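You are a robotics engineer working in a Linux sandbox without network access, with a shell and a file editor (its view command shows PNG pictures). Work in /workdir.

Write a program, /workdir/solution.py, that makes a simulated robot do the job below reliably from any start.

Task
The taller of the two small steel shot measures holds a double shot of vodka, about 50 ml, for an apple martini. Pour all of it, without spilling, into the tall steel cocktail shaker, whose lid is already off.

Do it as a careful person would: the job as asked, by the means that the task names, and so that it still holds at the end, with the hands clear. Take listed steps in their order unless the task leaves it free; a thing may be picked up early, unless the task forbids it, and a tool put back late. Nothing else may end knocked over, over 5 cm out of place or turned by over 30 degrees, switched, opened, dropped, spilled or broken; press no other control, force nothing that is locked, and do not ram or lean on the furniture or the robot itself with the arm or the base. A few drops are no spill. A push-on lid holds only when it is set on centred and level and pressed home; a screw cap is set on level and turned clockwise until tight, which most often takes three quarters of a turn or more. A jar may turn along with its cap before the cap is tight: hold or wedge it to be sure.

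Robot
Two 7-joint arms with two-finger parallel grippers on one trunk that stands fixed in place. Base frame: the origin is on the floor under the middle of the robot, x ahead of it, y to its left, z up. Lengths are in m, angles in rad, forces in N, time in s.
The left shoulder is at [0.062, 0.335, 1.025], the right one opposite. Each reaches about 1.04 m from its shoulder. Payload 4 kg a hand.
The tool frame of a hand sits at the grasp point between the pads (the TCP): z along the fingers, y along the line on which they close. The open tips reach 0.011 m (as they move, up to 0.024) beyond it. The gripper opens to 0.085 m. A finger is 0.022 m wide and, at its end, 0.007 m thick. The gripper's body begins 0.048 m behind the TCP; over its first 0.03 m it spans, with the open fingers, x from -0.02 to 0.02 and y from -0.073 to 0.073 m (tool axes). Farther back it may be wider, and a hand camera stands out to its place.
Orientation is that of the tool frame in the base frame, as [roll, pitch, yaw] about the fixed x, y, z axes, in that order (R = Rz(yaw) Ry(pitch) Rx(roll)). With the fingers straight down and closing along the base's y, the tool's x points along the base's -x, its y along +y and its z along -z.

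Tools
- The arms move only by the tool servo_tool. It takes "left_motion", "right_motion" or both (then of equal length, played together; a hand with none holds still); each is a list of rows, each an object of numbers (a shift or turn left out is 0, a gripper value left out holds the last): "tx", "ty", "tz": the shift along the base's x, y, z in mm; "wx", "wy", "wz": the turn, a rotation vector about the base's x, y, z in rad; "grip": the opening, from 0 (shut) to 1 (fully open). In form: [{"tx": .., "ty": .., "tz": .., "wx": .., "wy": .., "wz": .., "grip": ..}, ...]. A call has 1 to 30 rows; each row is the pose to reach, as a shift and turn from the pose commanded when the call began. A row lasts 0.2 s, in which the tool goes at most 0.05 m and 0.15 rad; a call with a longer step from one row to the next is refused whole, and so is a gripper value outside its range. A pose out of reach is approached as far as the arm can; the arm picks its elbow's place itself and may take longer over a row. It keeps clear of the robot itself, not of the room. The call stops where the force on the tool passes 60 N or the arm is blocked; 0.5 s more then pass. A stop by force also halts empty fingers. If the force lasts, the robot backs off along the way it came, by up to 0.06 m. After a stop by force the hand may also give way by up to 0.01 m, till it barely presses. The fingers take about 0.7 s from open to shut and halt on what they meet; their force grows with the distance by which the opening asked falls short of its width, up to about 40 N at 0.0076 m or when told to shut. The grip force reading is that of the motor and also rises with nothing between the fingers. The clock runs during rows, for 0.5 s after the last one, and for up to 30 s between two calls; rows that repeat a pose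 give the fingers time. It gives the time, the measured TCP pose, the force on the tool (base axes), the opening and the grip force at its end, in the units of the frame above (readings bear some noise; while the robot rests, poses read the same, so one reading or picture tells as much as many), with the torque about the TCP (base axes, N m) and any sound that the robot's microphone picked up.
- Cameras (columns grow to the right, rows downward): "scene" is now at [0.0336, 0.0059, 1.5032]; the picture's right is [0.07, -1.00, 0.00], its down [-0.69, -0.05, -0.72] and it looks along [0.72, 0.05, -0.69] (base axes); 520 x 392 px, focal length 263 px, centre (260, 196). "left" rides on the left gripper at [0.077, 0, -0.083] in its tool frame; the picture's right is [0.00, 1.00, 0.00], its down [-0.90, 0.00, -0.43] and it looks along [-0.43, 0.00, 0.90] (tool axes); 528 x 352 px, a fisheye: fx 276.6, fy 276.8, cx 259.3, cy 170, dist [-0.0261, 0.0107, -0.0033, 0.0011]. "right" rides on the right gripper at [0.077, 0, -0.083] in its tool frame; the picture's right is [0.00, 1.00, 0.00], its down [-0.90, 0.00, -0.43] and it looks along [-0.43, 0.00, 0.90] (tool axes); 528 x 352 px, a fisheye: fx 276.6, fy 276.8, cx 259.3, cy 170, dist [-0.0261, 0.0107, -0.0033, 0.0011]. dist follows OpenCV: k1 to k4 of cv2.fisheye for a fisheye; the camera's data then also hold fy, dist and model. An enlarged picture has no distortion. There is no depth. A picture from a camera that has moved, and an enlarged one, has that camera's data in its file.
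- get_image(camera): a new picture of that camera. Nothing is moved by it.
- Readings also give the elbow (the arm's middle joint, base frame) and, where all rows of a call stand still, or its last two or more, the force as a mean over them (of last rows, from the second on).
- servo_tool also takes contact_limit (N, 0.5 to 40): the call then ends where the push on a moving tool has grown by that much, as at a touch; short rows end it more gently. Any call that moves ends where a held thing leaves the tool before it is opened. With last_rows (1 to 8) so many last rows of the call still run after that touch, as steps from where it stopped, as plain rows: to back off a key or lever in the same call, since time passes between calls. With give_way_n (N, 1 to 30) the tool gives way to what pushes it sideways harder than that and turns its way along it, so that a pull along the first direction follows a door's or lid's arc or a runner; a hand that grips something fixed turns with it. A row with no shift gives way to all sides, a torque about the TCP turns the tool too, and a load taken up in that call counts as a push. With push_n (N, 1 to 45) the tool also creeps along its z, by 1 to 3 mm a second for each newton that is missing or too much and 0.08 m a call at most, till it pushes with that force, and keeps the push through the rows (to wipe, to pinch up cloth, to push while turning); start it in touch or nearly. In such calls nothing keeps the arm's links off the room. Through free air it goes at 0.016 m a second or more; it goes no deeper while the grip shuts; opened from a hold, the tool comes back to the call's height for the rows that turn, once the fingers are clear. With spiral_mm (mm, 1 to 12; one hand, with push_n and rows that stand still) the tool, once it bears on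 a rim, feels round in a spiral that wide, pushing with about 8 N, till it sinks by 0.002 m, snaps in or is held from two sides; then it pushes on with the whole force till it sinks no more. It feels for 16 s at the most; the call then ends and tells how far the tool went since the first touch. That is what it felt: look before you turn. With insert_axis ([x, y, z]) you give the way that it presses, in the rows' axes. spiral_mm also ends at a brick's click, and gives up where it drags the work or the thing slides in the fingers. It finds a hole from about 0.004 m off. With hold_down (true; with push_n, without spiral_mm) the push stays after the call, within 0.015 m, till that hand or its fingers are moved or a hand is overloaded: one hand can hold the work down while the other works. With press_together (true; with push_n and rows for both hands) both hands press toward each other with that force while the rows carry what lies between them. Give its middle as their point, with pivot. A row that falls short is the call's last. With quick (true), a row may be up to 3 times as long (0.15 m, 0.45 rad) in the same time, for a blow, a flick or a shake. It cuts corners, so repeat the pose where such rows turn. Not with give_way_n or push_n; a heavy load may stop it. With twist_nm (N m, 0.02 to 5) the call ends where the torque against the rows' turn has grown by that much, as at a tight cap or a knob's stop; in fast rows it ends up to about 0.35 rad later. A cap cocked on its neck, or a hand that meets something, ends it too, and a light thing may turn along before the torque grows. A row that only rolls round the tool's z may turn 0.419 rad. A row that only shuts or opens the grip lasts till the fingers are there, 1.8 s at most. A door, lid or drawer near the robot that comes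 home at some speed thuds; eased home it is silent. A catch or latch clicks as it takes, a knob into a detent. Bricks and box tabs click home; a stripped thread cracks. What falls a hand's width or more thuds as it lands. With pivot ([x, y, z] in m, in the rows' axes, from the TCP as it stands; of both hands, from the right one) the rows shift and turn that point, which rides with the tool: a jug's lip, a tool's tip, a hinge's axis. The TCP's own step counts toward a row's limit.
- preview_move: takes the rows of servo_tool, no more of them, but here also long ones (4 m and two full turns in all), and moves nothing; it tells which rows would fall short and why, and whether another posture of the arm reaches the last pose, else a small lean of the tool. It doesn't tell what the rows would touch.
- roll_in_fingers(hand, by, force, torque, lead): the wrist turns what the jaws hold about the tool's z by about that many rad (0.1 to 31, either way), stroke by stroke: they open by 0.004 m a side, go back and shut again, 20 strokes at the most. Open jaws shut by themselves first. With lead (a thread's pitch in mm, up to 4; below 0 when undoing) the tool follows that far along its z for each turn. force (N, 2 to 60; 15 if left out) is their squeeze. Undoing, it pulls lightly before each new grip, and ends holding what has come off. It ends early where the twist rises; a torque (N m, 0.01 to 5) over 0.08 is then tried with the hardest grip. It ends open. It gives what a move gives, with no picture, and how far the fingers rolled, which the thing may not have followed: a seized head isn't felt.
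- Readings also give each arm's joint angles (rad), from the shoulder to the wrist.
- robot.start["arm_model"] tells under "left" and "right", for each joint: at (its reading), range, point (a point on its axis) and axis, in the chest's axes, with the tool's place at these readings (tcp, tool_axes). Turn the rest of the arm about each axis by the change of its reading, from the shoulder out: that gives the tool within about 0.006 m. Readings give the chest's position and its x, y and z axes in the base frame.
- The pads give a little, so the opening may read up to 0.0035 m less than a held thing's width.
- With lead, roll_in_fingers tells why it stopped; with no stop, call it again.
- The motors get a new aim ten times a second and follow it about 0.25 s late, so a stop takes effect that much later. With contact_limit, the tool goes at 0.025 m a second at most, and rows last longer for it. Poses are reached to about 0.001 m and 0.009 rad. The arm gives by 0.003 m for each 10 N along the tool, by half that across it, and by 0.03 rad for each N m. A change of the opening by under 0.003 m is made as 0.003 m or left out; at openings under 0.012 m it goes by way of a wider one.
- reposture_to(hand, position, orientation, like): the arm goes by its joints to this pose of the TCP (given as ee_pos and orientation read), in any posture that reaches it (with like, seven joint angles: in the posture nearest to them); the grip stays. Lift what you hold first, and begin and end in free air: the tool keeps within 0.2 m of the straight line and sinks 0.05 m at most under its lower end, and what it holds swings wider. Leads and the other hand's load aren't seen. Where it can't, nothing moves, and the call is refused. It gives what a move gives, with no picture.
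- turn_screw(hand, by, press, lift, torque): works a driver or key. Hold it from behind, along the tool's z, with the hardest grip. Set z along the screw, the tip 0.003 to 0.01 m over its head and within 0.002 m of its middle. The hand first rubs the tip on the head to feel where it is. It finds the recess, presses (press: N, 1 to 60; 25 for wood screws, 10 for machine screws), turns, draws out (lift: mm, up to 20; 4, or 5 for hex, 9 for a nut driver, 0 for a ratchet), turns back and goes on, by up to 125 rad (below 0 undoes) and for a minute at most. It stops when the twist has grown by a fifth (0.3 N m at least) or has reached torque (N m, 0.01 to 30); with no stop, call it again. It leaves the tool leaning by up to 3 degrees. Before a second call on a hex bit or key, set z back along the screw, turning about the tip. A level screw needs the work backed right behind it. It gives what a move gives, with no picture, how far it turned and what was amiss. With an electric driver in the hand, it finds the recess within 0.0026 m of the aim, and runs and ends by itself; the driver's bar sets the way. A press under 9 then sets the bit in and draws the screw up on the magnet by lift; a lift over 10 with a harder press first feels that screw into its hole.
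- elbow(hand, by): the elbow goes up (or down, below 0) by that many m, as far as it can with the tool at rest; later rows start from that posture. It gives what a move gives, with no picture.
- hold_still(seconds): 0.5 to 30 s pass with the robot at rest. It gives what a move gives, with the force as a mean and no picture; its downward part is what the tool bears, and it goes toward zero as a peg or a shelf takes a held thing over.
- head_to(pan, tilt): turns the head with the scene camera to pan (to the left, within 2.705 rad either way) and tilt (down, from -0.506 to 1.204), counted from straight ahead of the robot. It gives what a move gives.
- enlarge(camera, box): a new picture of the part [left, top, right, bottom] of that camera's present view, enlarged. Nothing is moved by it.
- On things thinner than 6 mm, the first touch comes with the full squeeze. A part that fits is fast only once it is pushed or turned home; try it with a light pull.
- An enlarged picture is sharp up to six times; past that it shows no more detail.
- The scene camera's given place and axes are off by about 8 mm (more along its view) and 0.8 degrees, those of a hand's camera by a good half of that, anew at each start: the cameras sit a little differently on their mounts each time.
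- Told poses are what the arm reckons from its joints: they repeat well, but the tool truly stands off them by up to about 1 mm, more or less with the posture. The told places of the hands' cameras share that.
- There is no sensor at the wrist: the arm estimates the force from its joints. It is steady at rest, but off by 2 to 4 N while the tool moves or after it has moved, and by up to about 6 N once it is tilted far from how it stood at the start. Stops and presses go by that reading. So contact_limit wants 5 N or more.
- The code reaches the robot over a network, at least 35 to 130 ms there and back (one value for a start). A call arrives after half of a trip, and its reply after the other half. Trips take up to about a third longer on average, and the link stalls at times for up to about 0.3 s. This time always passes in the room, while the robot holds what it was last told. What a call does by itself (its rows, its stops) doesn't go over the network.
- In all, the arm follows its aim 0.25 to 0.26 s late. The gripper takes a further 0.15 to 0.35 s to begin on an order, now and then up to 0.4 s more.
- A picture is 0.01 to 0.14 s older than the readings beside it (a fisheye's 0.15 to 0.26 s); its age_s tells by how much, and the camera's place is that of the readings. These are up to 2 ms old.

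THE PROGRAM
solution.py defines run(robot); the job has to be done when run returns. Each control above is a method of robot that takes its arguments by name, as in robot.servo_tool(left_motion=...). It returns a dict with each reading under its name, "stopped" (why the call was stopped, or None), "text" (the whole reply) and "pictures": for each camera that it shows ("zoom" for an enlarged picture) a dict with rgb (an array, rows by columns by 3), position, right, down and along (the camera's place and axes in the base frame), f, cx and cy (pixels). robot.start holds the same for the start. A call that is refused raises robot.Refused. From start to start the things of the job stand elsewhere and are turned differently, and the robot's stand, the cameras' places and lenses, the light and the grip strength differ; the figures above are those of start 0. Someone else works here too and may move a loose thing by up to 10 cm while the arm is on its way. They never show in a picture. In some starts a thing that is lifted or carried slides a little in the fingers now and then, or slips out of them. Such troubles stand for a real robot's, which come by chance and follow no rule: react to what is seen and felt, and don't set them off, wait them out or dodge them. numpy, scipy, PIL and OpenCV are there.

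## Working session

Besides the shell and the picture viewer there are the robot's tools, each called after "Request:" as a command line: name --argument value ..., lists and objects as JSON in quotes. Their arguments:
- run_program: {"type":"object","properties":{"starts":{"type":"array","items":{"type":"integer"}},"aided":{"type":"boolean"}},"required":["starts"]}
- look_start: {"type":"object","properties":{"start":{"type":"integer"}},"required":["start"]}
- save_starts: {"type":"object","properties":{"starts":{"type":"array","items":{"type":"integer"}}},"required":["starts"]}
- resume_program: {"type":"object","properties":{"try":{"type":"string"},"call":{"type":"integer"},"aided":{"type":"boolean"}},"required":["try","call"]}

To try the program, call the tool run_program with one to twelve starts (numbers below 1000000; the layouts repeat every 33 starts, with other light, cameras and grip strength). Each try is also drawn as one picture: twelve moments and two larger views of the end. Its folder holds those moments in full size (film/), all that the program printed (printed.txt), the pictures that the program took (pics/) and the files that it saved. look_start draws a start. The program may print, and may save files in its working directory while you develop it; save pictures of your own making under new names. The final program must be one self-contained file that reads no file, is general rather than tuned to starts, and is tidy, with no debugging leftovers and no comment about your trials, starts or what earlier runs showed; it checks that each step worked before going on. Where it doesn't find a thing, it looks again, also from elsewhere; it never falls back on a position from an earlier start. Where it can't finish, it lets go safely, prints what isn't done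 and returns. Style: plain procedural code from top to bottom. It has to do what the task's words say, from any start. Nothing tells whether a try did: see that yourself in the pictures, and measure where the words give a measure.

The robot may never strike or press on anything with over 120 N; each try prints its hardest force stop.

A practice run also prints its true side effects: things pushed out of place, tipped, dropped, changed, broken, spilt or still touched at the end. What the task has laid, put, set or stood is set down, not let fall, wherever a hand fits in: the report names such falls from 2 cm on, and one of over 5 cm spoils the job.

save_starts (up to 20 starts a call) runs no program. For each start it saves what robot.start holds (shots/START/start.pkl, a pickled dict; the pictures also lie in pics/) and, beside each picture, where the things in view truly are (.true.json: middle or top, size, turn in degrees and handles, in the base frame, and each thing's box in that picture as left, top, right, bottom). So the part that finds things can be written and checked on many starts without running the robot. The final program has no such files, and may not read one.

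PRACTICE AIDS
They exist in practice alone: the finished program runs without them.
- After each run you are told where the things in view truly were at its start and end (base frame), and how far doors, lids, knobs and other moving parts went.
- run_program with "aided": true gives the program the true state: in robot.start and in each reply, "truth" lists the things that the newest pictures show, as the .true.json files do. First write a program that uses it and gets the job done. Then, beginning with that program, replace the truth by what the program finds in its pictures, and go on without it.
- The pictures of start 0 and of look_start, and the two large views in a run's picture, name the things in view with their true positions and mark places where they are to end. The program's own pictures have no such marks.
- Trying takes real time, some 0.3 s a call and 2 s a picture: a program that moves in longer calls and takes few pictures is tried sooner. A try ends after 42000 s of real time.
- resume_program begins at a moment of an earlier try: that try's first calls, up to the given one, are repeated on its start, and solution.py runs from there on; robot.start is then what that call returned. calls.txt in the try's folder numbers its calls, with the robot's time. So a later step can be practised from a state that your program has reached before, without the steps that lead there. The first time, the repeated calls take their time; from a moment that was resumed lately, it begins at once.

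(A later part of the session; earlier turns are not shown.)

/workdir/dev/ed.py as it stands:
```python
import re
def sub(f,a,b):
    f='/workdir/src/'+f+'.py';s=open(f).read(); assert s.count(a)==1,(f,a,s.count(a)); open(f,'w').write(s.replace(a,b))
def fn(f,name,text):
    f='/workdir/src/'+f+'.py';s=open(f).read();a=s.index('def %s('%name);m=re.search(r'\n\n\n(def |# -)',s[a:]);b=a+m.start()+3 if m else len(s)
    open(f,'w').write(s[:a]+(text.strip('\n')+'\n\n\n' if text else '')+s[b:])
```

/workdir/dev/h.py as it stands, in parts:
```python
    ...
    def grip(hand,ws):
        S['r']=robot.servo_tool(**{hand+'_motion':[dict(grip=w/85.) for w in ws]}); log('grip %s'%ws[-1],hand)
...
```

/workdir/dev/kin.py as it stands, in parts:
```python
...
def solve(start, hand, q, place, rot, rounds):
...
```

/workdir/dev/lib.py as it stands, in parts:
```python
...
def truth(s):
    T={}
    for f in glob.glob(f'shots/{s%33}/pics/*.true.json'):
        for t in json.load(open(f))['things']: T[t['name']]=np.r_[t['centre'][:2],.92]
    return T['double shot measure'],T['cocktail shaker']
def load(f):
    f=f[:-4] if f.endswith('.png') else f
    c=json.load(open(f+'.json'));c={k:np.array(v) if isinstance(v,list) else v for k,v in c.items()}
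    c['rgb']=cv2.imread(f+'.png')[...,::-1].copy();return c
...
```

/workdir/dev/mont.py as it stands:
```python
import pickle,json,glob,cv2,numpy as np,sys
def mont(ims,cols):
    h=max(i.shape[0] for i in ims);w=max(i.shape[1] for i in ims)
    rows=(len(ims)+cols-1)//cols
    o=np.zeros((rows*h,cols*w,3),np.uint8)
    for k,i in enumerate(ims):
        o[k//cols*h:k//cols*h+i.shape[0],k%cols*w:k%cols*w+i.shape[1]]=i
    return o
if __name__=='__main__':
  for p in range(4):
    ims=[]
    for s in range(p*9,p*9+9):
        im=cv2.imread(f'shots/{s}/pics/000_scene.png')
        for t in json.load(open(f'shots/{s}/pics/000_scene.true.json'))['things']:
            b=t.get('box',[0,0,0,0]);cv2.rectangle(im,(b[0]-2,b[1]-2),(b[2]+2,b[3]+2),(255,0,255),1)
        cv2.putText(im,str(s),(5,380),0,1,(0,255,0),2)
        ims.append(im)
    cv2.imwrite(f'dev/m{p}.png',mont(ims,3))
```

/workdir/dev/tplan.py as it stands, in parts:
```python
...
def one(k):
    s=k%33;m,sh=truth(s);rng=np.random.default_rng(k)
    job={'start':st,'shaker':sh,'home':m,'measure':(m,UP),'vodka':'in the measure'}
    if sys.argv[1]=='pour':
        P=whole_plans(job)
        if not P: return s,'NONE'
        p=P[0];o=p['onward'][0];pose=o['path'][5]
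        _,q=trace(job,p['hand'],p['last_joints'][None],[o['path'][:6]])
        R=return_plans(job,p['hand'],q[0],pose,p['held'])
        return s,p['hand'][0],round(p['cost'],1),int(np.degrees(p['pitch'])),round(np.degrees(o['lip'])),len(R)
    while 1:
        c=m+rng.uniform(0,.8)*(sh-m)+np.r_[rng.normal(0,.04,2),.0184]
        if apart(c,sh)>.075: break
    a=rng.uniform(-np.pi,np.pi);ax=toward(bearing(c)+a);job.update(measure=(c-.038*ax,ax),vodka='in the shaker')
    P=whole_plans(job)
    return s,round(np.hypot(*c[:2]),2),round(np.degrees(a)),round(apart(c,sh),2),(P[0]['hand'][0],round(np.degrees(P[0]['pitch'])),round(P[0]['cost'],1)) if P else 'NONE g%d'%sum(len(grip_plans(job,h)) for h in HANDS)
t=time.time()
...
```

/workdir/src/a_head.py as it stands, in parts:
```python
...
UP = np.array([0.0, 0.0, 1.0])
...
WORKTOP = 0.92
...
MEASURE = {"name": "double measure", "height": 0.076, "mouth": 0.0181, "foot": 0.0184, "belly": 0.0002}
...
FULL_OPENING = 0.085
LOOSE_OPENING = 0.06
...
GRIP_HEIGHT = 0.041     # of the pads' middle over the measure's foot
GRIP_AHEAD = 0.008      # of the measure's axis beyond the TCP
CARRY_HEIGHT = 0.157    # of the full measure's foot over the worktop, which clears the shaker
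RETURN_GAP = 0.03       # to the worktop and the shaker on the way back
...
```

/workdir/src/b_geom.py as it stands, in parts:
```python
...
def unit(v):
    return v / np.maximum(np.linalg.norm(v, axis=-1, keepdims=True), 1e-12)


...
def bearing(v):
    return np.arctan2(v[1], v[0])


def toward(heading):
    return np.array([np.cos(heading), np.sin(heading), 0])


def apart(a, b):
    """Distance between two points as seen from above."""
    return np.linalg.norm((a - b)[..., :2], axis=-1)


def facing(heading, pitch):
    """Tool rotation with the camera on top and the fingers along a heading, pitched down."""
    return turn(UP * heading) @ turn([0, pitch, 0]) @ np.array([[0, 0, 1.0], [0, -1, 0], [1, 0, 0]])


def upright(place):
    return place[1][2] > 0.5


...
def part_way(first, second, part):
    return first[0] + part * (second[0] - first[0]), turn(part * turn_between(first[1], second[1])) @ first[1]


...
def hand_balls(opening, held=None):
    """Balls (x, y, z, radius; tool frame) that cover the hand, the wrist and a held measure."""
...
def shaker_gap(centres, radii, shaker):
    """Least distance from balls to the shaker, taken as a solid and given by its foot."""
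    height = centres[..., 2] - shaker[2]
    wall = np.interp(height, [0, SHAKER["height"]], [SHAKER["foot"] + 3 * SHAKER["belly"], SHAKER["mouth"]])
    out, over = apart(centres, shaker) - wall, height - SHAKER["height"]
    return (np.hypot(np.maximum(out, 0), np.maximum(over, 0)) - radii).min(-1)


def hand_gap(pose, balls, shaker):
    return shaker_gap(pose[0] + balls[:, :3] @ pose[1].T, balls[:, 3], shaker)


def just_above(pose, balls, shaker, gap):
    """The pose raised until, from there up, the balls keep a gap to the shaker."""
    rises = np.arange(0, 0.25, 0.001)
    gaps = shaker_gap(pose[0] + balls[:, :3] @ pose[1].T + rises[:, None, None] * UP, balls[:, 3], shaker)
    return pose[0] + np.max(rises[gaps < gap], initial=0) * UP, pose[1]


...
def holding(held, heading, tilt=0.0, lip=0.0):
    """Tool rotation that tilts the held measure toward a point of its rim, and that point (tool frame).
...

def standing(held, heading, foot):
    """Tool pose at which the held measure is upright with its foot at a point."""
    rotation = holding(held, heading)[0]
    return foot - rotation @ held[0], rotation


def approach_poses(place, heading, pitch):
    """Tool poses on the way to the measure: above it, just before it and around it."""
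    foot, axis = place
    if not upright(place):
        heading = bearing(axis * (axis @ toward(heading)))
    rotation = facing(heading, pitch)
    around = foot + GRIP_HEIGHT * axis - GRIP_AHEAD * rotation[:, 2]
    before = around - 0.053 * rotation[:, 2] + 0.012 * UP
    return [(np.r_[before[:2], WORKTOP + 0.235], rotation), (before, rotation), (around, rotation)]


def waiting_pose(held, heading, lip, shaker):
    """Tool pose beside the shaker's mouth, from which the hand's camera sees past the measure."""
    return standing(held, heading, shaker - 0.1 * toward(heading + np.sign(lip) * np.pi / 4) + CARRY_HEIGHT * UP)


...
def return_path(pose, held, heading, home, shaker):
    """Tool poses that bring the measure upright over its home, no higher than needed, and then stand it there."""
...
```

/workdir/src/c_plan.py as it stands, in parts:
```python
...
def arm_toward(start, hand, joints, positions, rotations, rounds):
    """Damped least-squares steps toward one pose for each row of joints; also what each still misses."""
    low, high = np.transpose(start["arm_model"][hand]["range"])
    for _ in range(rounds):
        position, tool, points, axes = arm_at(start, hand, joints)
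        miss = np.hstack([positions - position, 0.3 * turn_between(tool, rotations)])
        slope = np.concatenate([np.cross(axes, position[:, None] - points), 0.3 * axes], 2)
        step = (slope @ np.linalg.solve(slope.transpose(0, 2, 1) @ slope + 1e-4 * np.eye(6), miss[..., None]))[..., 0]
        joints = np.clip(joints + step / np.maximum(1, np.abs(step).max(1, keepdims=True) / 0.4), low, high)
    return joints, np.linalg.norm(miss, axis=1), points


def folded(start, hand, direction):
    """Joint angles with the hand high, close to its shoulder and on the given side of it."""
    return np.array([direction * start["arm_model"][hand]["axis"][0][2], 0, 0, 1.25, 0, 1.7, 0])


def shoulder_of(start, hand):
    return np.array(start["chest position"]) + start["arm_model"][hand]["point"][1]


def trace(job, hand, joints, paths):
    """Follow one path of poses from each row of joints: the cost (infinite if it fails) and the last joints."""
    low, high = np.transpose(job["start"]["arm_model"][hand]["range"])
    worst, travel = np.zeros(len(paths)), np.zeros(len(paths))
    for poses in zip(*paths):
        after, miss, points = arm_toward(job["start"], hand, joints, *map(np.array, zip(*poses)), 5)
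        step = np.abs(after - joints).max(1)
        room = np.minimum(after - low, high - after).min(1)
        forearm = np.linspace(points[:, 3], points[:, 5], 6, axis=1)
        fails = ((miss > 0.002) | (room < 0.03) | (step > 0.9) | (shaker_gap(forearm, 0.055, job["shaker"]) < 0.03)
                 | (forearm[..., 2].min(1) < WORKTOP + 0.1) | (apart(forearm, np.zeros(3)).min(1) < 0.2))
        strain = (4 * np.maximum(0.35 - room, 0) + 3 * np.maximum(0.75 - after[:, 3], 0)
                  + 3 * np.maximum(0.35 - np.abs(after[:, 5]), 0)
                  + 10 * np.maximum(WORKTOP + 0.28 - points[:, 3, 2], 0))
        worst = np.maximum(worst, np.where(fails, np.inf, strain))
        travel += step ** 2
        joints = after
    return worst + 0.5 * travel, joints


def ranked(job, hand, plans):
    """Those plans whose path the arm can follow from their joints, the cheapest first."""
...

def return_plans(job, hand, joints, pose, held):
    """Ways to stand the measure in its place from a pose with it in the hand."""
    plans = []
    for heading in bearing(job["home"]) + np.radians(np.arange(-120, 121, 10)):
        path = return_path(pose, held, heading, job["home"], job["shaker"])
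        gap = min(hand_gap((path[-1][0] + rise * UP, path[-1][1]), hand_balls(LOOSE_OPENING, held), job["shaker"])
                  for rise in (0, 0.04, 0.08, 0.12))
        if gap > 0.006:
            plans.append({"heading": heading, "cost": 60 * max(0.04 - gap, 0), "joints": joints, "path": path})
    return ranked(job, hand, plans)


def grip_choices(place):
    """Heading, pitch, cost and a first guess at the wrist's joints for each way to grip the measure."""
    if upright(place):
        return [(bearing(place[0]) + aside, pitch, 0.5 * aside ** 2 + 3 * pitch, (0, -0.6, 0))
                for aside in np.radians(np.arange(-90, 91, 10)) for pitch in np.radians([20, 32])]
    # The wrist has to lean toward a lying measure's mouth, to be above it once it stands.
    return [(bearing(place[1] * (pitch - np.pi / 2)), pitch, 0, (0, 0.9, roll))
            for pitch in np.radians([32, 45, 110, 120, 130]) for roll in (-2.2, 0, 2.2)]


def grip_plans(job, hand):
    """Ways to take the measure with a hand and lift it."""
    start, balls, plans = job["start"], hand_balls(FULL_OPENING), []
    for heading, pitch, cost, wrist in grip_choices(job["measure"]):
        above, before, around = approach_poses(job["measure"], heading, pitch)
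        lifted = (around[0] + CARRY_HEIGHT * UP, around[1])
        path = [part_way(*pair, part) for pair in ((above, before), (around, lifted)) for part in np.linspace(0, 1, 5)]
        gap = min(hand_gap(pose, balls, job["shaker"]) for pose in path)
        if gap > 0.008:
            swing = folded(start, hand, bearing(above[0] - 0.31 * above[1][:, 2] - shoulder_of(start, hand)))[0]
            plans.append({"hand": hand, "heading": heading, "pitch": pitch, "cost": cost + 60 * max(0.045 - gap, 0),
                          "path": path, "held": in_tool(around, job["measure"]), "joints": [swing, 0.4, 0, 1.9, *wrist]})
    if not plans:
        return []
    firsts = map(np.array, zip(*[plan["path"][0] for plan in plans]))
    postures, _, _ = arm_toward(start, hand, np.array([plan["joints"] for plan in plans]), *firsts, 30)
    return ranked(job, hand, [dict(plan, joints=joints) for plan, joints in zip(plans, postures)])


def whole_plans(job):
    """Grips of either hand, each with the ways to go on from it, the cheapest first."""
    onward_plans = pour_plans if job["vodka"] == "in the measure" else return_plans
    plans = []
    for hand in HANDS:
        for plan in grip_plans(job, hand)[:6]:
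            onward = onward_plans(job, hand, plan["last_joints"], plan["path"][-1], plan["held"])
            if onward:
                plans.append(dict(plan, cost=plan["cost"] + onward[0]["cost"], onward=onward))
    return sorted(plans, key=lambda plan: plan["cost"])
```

```bash
cd /workdir; cat > dev/t9.py <<'E'
exec(open('/workdir/dev/lib.py').read())
st=pickle.load(open('shots/0/start.pkl','rb'))
np.set_printoptions(precision=2,suppress=True)
for s in (22,27,11):
    m,sh=truth(s)
    job={'start':st,'shaker':sh,'home':m,'measure':(m,UP),'vodka':'in the measure'}
    t=time.time();P=whole_plans(job);print(time.time()-t)
    p=P[0];o=p['onward'][0];pose=o['path'][5]
    print(s,np.degrees([p['heading'],p['pitch'],o['heading'],o['lip'],bearing(m)]),p['cost'],p['joints'],p['last_joints'])
    _,q=trace(job,p['hand'],p['last_joints'][None],[o['path'][:6]])
    path=return_path(pose,p['held'],p['heading'],m,sh)
    for po in path:
        q,miss,pts=arm_toward(st,p['hand'],q,po[0][None],po[1][None],5)
        fa=np.linspace(pts[:,3],pts[:,5],6,axis=1)
        print(po[0],q[0],miss,pts[0,3],pts[0,5],apart(fa,np.zeros(3)).min())
E
OMP_NUM_THREADS=1 python3 dev/t9.py
```

```text
5.495927572250366
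22 [-94.18  20.   -81.67  40.   -44.18] 5.41698049895526 [ 1.11  0.49  0.63  1.61 -2.42 -1.83  0.98] [ 1.07  0.47  0.66  1.78 -2.39 -1.66  0.92]
[ 0.4  -0.86  1.14] [ 0.21  0.57  1.34  1.92 -1.32 -0.09  0.69] [0.] [ 0.29 -0.29  1.38] [ 0.35 -0.57  1.24] 0.4106961322666831
[ 0.4  -0.83  1.14] [ 0.37  0.76  1.63  1.97 -1.43  0.13  0.67] [0.] [ 0.34 -0.23  1.33] [ 0.36 -0.54  1.24] 0.4096742948532926
[ 0.4  -0.79  1.14] [ 0.47  0.87  1.78  2.01 -1.31  0.24  0.48] [0.] [ 0.36 -0.19  1.29] [ 0.36 -0.5   1.24] 0.4045960013103705
[ 0.4  -0.76  1.13] [ 0.56  0.96  1.87  2.06 -1.25  0.31  0.36] [0.] [ 0.36 -0.16  1.26] [ 0.37 -0.47  1.24] 0.3964069972219224
[ 0.39 -0.73  1.  ] [ 0.57  1.19  1.64  2.25 -1.81  0.2   0.62] [0.04] [ 0.4  -0.11  1.14] [ 0.38 -0.42  1.12] 0.4147939633617435
[ 0.39 -0.7   1.  ] [ 0.66  1.16  1.62  2.27 -1.78  0.15  0.58] [0.] [ 0.37 -0.1   1.19] [ 0.37 -0.41  1.11] 0.38693038772380695
[ 0.39 -0.66  1.  ] [ 0.73  0.91  1.37  2.28 -1.8  -0.24  0.6 ] [0.] [ 0.32 -0.11  1.28] [ 0.38 -0.37  1.11] 0.33692587954366326
[ 0.39 -0.63  1.  ] [ 0.8   0.83  1.27  2.28 -1.95 -0.42  0.7 ] [0.] [ 0.29 -0.11  1.3 ] [ 0.38 -0.34  1.11] 0.3071586227327915
[ 0.39 -0.6   1.  ] [ 0.87  0.79  1.2   2.26 -2.08 -0.55  0.77] [0.] [ 0.26 -0.11  1.32] [ 0.38 -0.31  1.11] 0.28243791155565373
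[ 0.39 -0.57  1.  ] [ 0.94  0.76  1.15  2.24 -2.18 -0.68  0.82] [0.] [ 0.24 -0.1   1.32] [ 0.39 -0.28  1.11] 0.26097640997658156
[ 0.39 -0.53  1.  ] [ 1.    0.75  1.1   2.2  -2.28 -0.79  0.85] [0.] [ 0.23 -0.09  1.33] [ 0.39 -0.24  1.11] 0.24221727306988788
[ 0.39 -0.5   1.  ] [ 1.06  0.75  1.06  2.16 -2.37 -0.89  0.87] [0.] [ 0.21 -0.08  1.33] [ 0.4  -0.21  1.11] 0.22583203643727973
[ 0.39 -0.47  1.  ] [ 1.11  0.75  1.02  2.11 -2.45 -1.    0.89] [0.] [ 0.2  -0.07  1.33] [ 0.4  -0.18  1.11] 0.2115832499345129
[ 0.39 -0.44  1.  ] [ 1.15  0.76  0.99  2.05 -2.52 -1.09  0.91] [0.] [ 0.19 -0.06  1.32] [ 0.4  -0.15  1.11] 0.19930237662251615
[ 0.39 -0.4   1.  ] [ 1.18  0.78  0.96  1.99 -2.58 -1.19  0.92] [0.] [ 0.18 -0.06  1.32] [ 0.41 -0.11  1.11] 0.188888520942746
[ 0.39 -0.37  1.  ] [ 1.21  0.8   0.94  1.91 -2.64 -1.28  0.93] [0.] [ 0.17 -0.05  1.31] [ 0.41 -0.08  1.11] 0.180305656689262
[ 0.39 -0.37  0.96] [ 1.19  0.89  0.89  1.93 -2.68 -1.21  0.88] [0.] [ 0.19 -0.03  1.29] [ 0.41 -0.08  1.07] 0.1927638934655222
5.553138017654419
27 [-75.47  32.   -11.18 -40.   -45.47] 5.811190699178242 [ 1.36  0.14  0.54  1.85 -2.38 -1.76  0.94] [ 1.3   0.12  0.6   1.99 -2.33 -1.61  0.92]
[ 0.58 -0.7   1.14] [ 1.4  -0.98  1.34  1.7  -1.85 -0.72  2.74] [0.] [ 0.01 -0.67  1.26] [ 0.32 -0.65  1.31] 0.6723129240067277
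[ 0.57 -0.68  1.14] [ 1.35 -0.87  1.36  1.82 -1.78 -0.65  2.51] [0.] [ 0.   -0.64  1.3 ] [ 0.31 -0.61  1.31] 0.637517644764112
[ 0.55 -0.65  1.14] [ 1.29 -0.75  1.36  1.92 -1.7  -0.61  2.28] [0.] [-0.01 -0.6   1.34] [ 0.3  -0.57  1.31] 0.5984819234092436
[ 0.54 -0.63  1.14] [ 1.24 -0.63  1.34  2.01 -1.63 -0.59  2.05] [0.] [-0.01 -0.56  1.37] [ 0.3  -0.52  1.3 ] 0.5574954582237179
[ 0.52 -0.61  1.12] [ 1.21 -0.51  1.36  2.13 -1.47 -0.56  1.73] [0.] [-0.   -0.52  1.39] [ 0.29 -0.48  1.28] 0.5171369283161482
[ 0.51 -0.59  1.01] [ 1.59 -0.61  1.7   2.41 -0.9  -0.87  1.07] [0.] [ 0.08 -0.57  1.37] [ 0.28 -0.44  1.17] 0.5281462366573172
[ 0.49 -0.56  1.01] [ 1.69 -0.55  1.69  2.46 -1.   -0.98  0.96] [0.] [ 0.1  -0.54  1.39] [ 0.28 -0.41  1.17] 0.49372453218378826
[ 0.48 -0.54  1.01] [ 1.82 -0.48  1.7   2.49 -1.12 -1.08  0.85] [0.] [ 0.12 -0.51  1.4 ] [ 0.28 -0.37  1.17] 0.46145269047816745
[ 0.46 -0.52  1.01] [ 1.98 -0.43  1.74  2.5  -1.26 -1.16  0.77] [0.] [ 0.14 -0.48  1.41] [ 0.28 -0.33  1.17] 0.43158203250897176
[ 0.45 -0.5   1.01] [ 2.16 -0.4   1.79  2.5  -1.42 -1.25  0.69] [0.] [ 0.16 -0.45  1.41] [ 0.28 -0.29  1.17] 0.4043756373261108
[ 0.43 -0.47  1.01] [ 2.36 -0.39  1.84  2.47 -1.57 -1.35  0.62] [0.] [ 0.18 -0.43  1.42] [ 0.28 -0.26  1.17] 0.3800984604778047
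[ 0.42 -0.45  1.01] [ 2.54 -0.41  1.9   2.43 -1.71 -1.45  0.55] [0.] [ 0.2  -0.41  1.41] [ 0.28 -0.23  1.17] 0.35899949214589866
[ 0.4  -0.43  1.01] [ 2.7  -0.44  1.94  2.39 -1.83 -1.55  0.47] [0.] [ 0.22 -0.39  1.41] [ 0.28 -0.19  1.17] 0.34128716569406914
[ 0.39 -0.4   1.01] [ 2.84 -0.47  1.99  2.33 -1.95 -1.63  0.4 ] [0.] [ 0.24 -0.37  1.4 ] [ 0.28 -0.16  1.17] 0.32709969352730867
[ 0.37 -0.38  1.01] [ 2.96 -0.51  2.03  2.27 -2.05 -1.7   0.33] [0.] [ 0.26 -0.35  1.4 ] [ 0.29 -0.13  1.17] 0.3164745482455222
[ 0.36 -0.36  1.01] [ 3.05 -0.55  2.05  2.2  -2.14 -1.77  0.25] [0.] [ 0.27 -0.33  1.39] [ 0.29 -0.11  1.17] 0.3123086671615675
[ 0.36 -0.36  0.97] [ 3.05 -0.69  2.06  2.25 -2.1  -1.78  0.08] [0.02] [ 0.32 -0.34  1.35] [ 0.3  -0.12  1.13] 0.32564176220001845
4.221222639083862
11 [ 52.32  20.    25.69  40.   -37.68] 6.500306081504168 [-1.64  0.04 -0.51  2.16  2.15 -1.71 -0.82] [-1.58  0.08 -0.64  2.28  2.05 -1.49 -0.78]
[ 0.53 -0.54  1.14] [-1.45  0.38 -0.57  1.84  1.94 -1.1  -1.08] [0.] [ 0.07 -0.48  1.42] [ 0.26 -0.66  1.24] 0.4881114378279404
[ 0.52 -0.52  1.14] [-1.46  0.36 -0.57  1.87  1.94 -1.13 -1.06] [0.] [ 0.07 -0.47  1.42] [ 0.26 -0.66  1.24] 0.4800663116393144
[ 0.51 -0.51  1.14] [-1.48  0.34 -0.58  1.9   1.95 -1.16 -1.05] [0.] [ 0.07 -0.47  1.42] [ 0.25 -0.65  1.24] 0.471858769768383
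[ 0.5  -0.49  1.14] [-1.49  0.32 -0.59  1.93  1.96 -1.19 -1.03] [0.] [ 0.06 -0.46  1.43] [ 0.25 -0.64  1.24] 0.46347515149895496
[ 0.49 -0.47  1.14] [-1.5   0.3  -0.59  1.96  1.96 -1.22 -1.01] [0.] [ 0.06 -0.45  1.43] [ 0.24 -0.63  1.24] 0.4556088352880002
[ 0.48 -0.46  1.13] [-1.51  0.29 -0.6   2.    1.97 -1.23 -0.97] [0.] [ 0.06 -0.45  1.43] [ 0.24 -0.62  1.24] 0.4528352937132185
[ 0.47 -0.44  1.1 ] [-1.51  0.32 -0.6   2.07  1.97 -1.21 -0.88] [0.] [ 0.06 -0.46  1.42] [ 0.23 -0.61  1.21] 0.4647720758246284
[ 0.46 -0.43  1.07] [-1.5   0.39 -0.6   2.15  1.96 -1.15 -0.75] [0.] [ 0.07 -0.49  1.42] [ 0.23 -0.61  1.18] 0.4897361362775148
[ 0.45 -0.41  1.  ] [-1.46  0.55 -0.58  2.25  1.94 -1.02 -0.51] [0.] [ 0.08 -0.55  1.38] [ 0.22 -0.6   1.11] 0.5530113023493297
[ 0.44 -0.4   1.  ] [-1.46  0.54 -0.59  2.28  1.95 -1.03 -0.5 ] [0.] [ 0.08 -0.54  1.39] [ 0.22 -0.59  1.11] 0.5490057636426634
[ 0.43 -0.38  1.  ] [-1.47  0.53 -0.6   2.31  1.96 -1.04 -0.48] [0.] [ 0.08 -0.54  1.39] [ 0.22 -0.58  1.11] 0.5450669161351711
[ 0.42 -0.36  1.  ] [-1.47  0.52 -0.6   2.34  1.97 -1.04 -0.46] [0.] [ 0.07 -0.54  1.39] [ 0.21 -0.57  1.11] 0.541207376403731
[ 0.41 -0.35  1.  ] [-1.47  0.51 -0.61  2.37  1.98 -1.04 -0.45] [0.] [ 0.07 -0.53  1.39] [ 0.21 -0.56  1.11] 0.5374422287642022
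[ 0.4  -0.33  1.  ] [-1.47  0.5  -0.62  2.4   1.99 -1.04 -0.43] [0.] [ 0.07 -0.53  1.4 ] [ 0.21 -0.55  1.11] 0.5337894620082307
[ 0.39 -0.32  1.  ] [-1.46  0.49 -0.63  2.43  1.99 -1.04 -0.41] [0.] [ 0.07 -0.53  1.4 ] [ 0.2  -0.54  1.11] 0.5302704662364962
[ 0.38 -0.3   1.  ] [-1.46  0.48 -0.64  2.46  2.   -1.04 -0.39] [0.] [ 0.07 -0.52  1.4 ] [ 0.2  -0.53  1.11] 0.5269105785576335
[ 0.38 -0.3   0.96] [-1.42  0.65 -0.61  2.5   1.95 -0.91 -0.22] [0.] [ 0.09 -0.58  1.36] [ 0.2  -0.53  1.07] 0.567660474732935
```

```bash
cd /workdir; cat > dev/t9.py <<'E'
exec(open('/workdir/dev/lib.py').read())
np.set_printoptions(precision=2,suppress=True)
for s in range(33):
    T={}
    for f in glob.glob(f'shots/{s}/pics/*.true.json'):
        for t in json.load(open(f))['things']: T[t['name']]=t
    m,sh=truth(s)
    if s==0:
        for t in T.values(): print(t['name'],t.get('centre'),t.get('size'))
    o=[(n,np.array(t['centre'])) for n,t in T.items() if n not in('double shot measure','cocktail shaker') and 'centre' in t]
    print(s,min((round(apart(c,m),2),n) for n,c in o) if o else None,min((round(apart(c,sh),2),n) for n,c in o) if o else None,end=' | ')
E
OMP_NUM_THREADS=1 python3 dev/t9.py
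```

```text
double shot measure [0.608, 0.225, 0.958] [0.037, 0.037, 0.076]
cocktail shaker [0.79, -0.087, 0.988] [0.086, 0.086, 0.135]
0 None None | 1 (np.float64(0.63), 'side plate') (np.float64(0.83), 'side plate') | 2 None None | 3 None None | 4 None None | 5 (np.float64(0.55), 'lemon half') (np.float64(0.94), 'lemon half') | 6 None None | 7 (np.float64(0.57), 'side plate') (np.float64(1.11), 'side plate') | 8 None None | 9 None None | 10 None None | 11 (np.float64(0.69), 'side plate') (np.float64(0.86), 'side plate') | 12 None None | 13 (np.float64(0.5), 'side plate') (np.float64(1.05), 'side plate') | 14 None None | 15 None None | 16 None None | 17 None None | 18 None None | 19 None None | 20 None None | 21 (np.float64(0.36), 'measuring teaspoon') (np.float64(0.44), 'measuring teaspoon') | 22 (np.float64(0.67), 'side plate') (np.float64(1.12), 'side plate') | 23 None None | 24 None None | 25 None None | 26 None None | 27 (np.float64(0.68), 'side plate') (np.float64(0.92), 'side plate') | 28 (np.float64(0.68), 'side plate') (np.float64(1.11), 'side plate') | 29 (np.float64(0.7), 'lemon half') (np.float64(1.09), 'side plate') | 30 None None | 31 (np.float64(0.84), 'side plate') (np.float64(0.93), 'side plate') | 32 None None | 
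```

View /workdir/runs/018_start4/pics/061_scene.png

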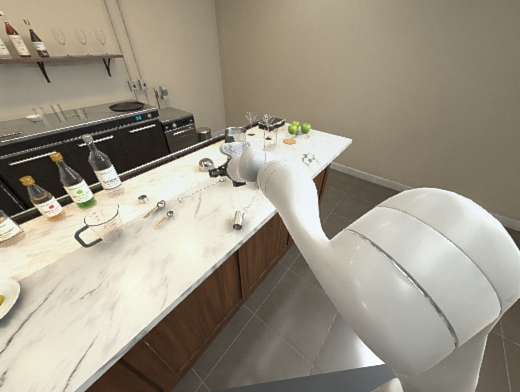

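```bash
cd /workdir; cat > /tmp/e.py <<'E'
exec(open('/workdir/dev/ed.py').read())
fn('b_geom','in_tool','''
def gripped(pose, place):
    """The measure's place in the tool frame, called held, once the closing pads have centred and aligned it."""
    axis = unit(place[1] @ pose[1] * [1, 0, 1])
    return (place[0] + GRIP_HEIGHT * place[1] - pose[0]) @ pose[1] * [1, 0, 1] - GRIP_HEIGHT * axis, axis
''')
fn('b_geom','standing','''
def resting(held, heading, spot, tilt=0.0):
    """Tool pose at which the held measure stands on a spot or, tilted by a right angle, lies on it."""
    rotation = holding(held, heading, tilt)[0]
    middle = spot + (GRIP_HEIGHT * np.cos(tilt) + MEASURE["foot"] * np.sin(tilt)) * UP
    return middle - rotation @ (held[0] + GRIP_HEIGHT * held[1]), rotation
''')
fn('b_geom','approach_poses','''
def approach_poses(place, heading, pitch):
    """Tool poses on the way to the measure: above it, just before it and around it."""
    rotation = facing(heading, pitch)
    around = place[0] + GRIP_HEIGHT * place[1] - GRIP_AHEAD * rotation[:, 2] + (0 if upright(place) else 0.003) * UP
    before = around - 0.053 * rotation[:, 2] + 0.012 * UP
    return [(np.r_[before[:2], WORKTOP + HOVER_HEIGHT], rotation), (before, rotation), (around, rotation)]
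''')
sub('b_geom','return standing(held, heading, shaker','return resting(held, heading, shaker')
fn('b_geom','return_path','''
def return_path(pose, end, held, shaker):
    """Tool poses that bring the held measure over where it is to rest, no higher than needed, and then down."""
    balls = hand_balls(2 * MEASURE["foot"], held)
    poses = [part_way(pose, end, part) for part in np.linspace(0, 1, 16)]
    heights = [just_above((position + (RETURN_GAP - worktop_gap((position, rotation), balls)) * UP, rotation),
                          balls, shaker, RETURN_GAP)[0][2] for position, rotation in poses]
    heights = np.maximum.accumulate(heights[::-1])[::-1]
    heights = itertools.accumulate([heights[0], *heights], lambda last, needed: max(last - 0.03, needed))
    return [(np.r_[position[:2], z], rotation) for (position, rotation), z in zip(poses, heights)] + [end]
''')
sub('b_geom','def just_above(','''def worktop_gap(pose, balls):
    return (pose[0][2] + balls[:, :3] @ pose[1][2] - balls[:, 3]).min() - WORKTOP


def just_above(''')
sub('a_head','CARRY_HEIGHT = ','HOVER_HEIGHT = 0.235    # of the TCP over the worktop, where the arm changes its posture\nCARRY_HEIGHT = ')
sub('c_plan','''        step = (slope @ np.linalg.solve(slope.transpose(0, 2, 1) @ slope + 1e-4 * np.eye(6), miss[..., None]))[..., 0]
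''','''        off_limits = -0.06 * ((2 * joints - low - high) / (high - low)) ** 9
        wanted = miss[..., None] - slope.transpose(0, 2, 1) @ off_limits[..., None]
        step = off_limits + (slope @ np.linalg.solve(slope.transpose(0, 2, 1) @ slope + 1e-4 * np.eye(6), wanted))[..., 0]
''')
fn('c_plan','trace','''
def trace(job, hand, joints, paths):
    """Follow one path of poses from each row of joints: the cost (infinite if it fails) and the last joints."""
    low, high = np.transpose(job["start"]["arm_model"][hand]["range"])
    worst, travel = np.zeros(len(paths)), np.zeros(len(paths))
    for poses in zip(*paths):
        after, miss, points = arm_toward(job["start"], hand, joints, *map(np.array, zip(*poses)), 6)
        step = np.abs(after - joints).max(1)
        room = np.minimum(after - low, high - after).min(1)
        forearm = np.linspace(points[:, 3], points[:, 5], 6, axis=1)
        fails = ((miss > 0.005) | (shaker_gap(forearm, 0.055, job["shaker"]) < 0.03)
                 | (forearm[..., 2].min(1) < WORKTOP + 0.08))
        strain = (4 * np.maximum(0.35 - room, 0) + 3 * np.maximum(0.75 - after[:, 3], 0)
                  + 3 * np.maximum(0.35 - np.abs(after[:, 5]), 0)
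                  + 10 * np.maximum(WORKTOP + 0.28 - points[:, 3, 2], 0)
                  + 5 * ((room < 0.03) | (step > 0.9) | (apart(forearm, np.zeros(3)).min(1) < 0.2)))
        worst = np.maximum(worst, np.where(fails, np.inf, strain))
        travel += step ** 2
        joints = after
    return worst + 0.5 * travel, joints
''')
fn('c_plan','return_plans','''
def return_plans(job, hand, joints, pose, held):
    """Ways to stand the held measure in its place or, failing that, to lay it there for a better grip."""
    home, balls, plans = job["home"], hand_balls(LOOSE_OPENING), []
    home = home + max(0.09 - apart(home, job["shaker"]), 0) * unit(home - job["shaker"])
    outward = bearing(home - shoulder_of(job["start"], hand))
    tilts = [0] if job["vodka"] == "in the measure" else [0, np.pi / 2]
    for heading, tilt in itertools.product(outward + np.radians(np.arange(-180, 180, 12)), tilts):
        end = resting(held, heading, home, tilt)
        gap = min(hand_gap((end[0] + rise * UP, end[1]), balls, job["shaker"]) for rise in (0, 0.04, 0.08, 0.12))
        if gap > 0.006 and worktop_gap(end, balls[balls[:, 2] < -0.06]) > 0 and within_reach(job["start"], hand, end):
            cost = 60 * max(0.04 - gap, 0) + tilt * (30 + 10 * toward(outward) @ end[1] @ held[1])
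            plans.append({"heading": heading, "spot": home, "tilt": tilt, "cost": cost, "joints": joints,
                          "path": return_path(pose, end, held, job["shaker"])})
    return ranked(job, hand, plans)
''')
sub('c_plan','def trace(','''def to_wrist(start, hand, pose):
    """From the shoulder to the middle of the wrist, with the tool at a pose."""
    model = start["arm_model"][hand]
    return pose[0] - np.linalg.norm(np.subtract(model["tcp"], model["point"][5])) * pose[1][:, 2] - shoulder_of(start, hand)


def within_reach(start, hand, pose):
    links = np.diff(np.array(start["arm_model"][hand]["point"])[[1, 3, 5]], axis=0)
    return np.linalg.norm(to_wrist(start, hand, pose)) < np.linalg.norm(links, axis=1).sum()


def trace(''')
fn('c_plan','grip_choices','''
def grip_choices(place):
    """Heading, pitch, cost and a first guess at the wrist's joints for each way to grip the measure."""
    if upright(place):
        return [(bearing(place[0]) + aside, pitch, 0.5 * aside ** 2 + 3 * pitch, (0, -0.6, 0))
                for aside in np.radians(np.arange(-90, 91, 10)) for pitch in np.radians([20, 32])]
    return [(bearing(end * place[1]) + skew, pitch, 12 * skew ** 2, (0, 0.9, roll)) for end in (1, -1)
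            for skew in (0, 0.25, -0.25, 0.5, -0.5) for pitch in np.radians([32, 45, 65, 110, 125]) for roll in (-1.5, 1.5)]
''')
fn('c_plan','grip_plans','''
def grip_plans(job, hand):
    """Ways to take the measure with a hand and lift it."""
    start, balls, plans = job["start"], hand_balls(FULL_OPENING), []
    for heading, pitch, cost, wrist in grip_choices(job["measure"]):
        above, before, around = approach_poses(job["measure"], heading, pitch)
        lifted = (around[0] + (CARRY_HEIGHT if job["vodka"] == "in the measure" else RETURN_GAP) * UP, around[1])
        path = [part_way(*pair, part) for pair in ((above, before), (around, lifted)) for part in np.linspace(0, 1, 5)]
        gap = min(hand_gap(pose, balls, job["shaker"]) for pose in path)
        if gap > 0.008:
            swing = folded(start, hand, bearing(to_wrist(start, hand, above)))[0]
            plans.append({"hand": hand, "heading": heading, "pitch": pitch, "cost": cost + 60 * max(0.045 - gap, 0),
                          "path": path, "held": gripped(around, job["measure"]), "joints": [swing, 0.4, 0, 1.9, *wrist]})
    if not plans:
        return []
    firsts = map(np.array, zip(*[plan["path"][0] for plan in plans]))
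    postures, _, _ = arm_toward(start, hand, np.array([plan["joints"] for plan in plans]), *firsts, 30)
    return ranked(job, hand, [dict(plan, joints=joints) for plan, joints in zip(plans, postures)])
''')
sub('c_plan','grip_plans(job, hand)[:6]:','grip_plans(job, hand)[:6 if upright(job["measure"]) else 24]:')
E
python3 /tmp/e.py; sed -i "s/round(P\[0\]\['cost'\],1)) if P/round(P[0]['cost'],1)) if P/; s/(P\[0\]\['hand'\]\[0\],round(np.degrees(P\[0\]\['pitch'\]))/('lay' if P[0]['onward'][0]['tilt'] else 'up',round(np.degrees(P[0]['pitch']))/" dev/tplan.py; export OMP_NUM_THREADS=1; python3 dev/tplan.py pour 33; python3 dev/tplan.py lie 66
```

```text
0 r 4.9 20 40 10; 1 r 4.0 20 -40 9; 2 r 5.3 20 -55 8; 3 r 5.2 20 40 15; 4 r 5.5 20 55 13; 5 r 5.0 20 40 7; 6 r 4.5 20 -40 15; 7 r 6.0 20 40 6; 8 r 6.9 20 -70 6; 9 l 4.9 20 -40 17; 10 l 4.7 32 40 5; 11 r 6.4 20 40 8; 12 r 6.5 20 70 13; 13 r 4.8 20 40 7; 14 r 4.7 20 40 9; 15 r 5.9 20 -55 11; 16 r 4.5 20 40 10; 17 r 4.5 20 -40 14; 18 r 4.7 20 40 11; 19 l 4.4 20 40 15; 20 r 5.4 20 55 15; 21 r 4.6 20 -40 12; 22 r 5.3 20 -40 8; 23 r 5.5 20 55 13; 24 r 5.8 20 55 11; 25 l 4.7 20 40 12; 26 r 5.1 20 -40 10; 27 r 5.7 20 -40 10; 28 r 4.5 20 -40 10; 29 r 5.5 32 -40 16; 30 l 5.2 20 -55 8; 31 r 3.8 20 -40 10; 32 r 4.5 20 40 10
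103.70656561851501 2
19 0.71 -178 0.08 NONE g0; 30 0.9 2 0.1 NONE g0
2 66
Counter({('up', 32): 12, ('up', 125): 11, ('up', 45): 10, ('up', 110): 10, ('lay', 32): 8, ('lay', 110): 6, ('lay', 65): 4, ('lay', 45): 2, 'NO': 2, ('lay', 125): 1})
276.54943680763245 2
```

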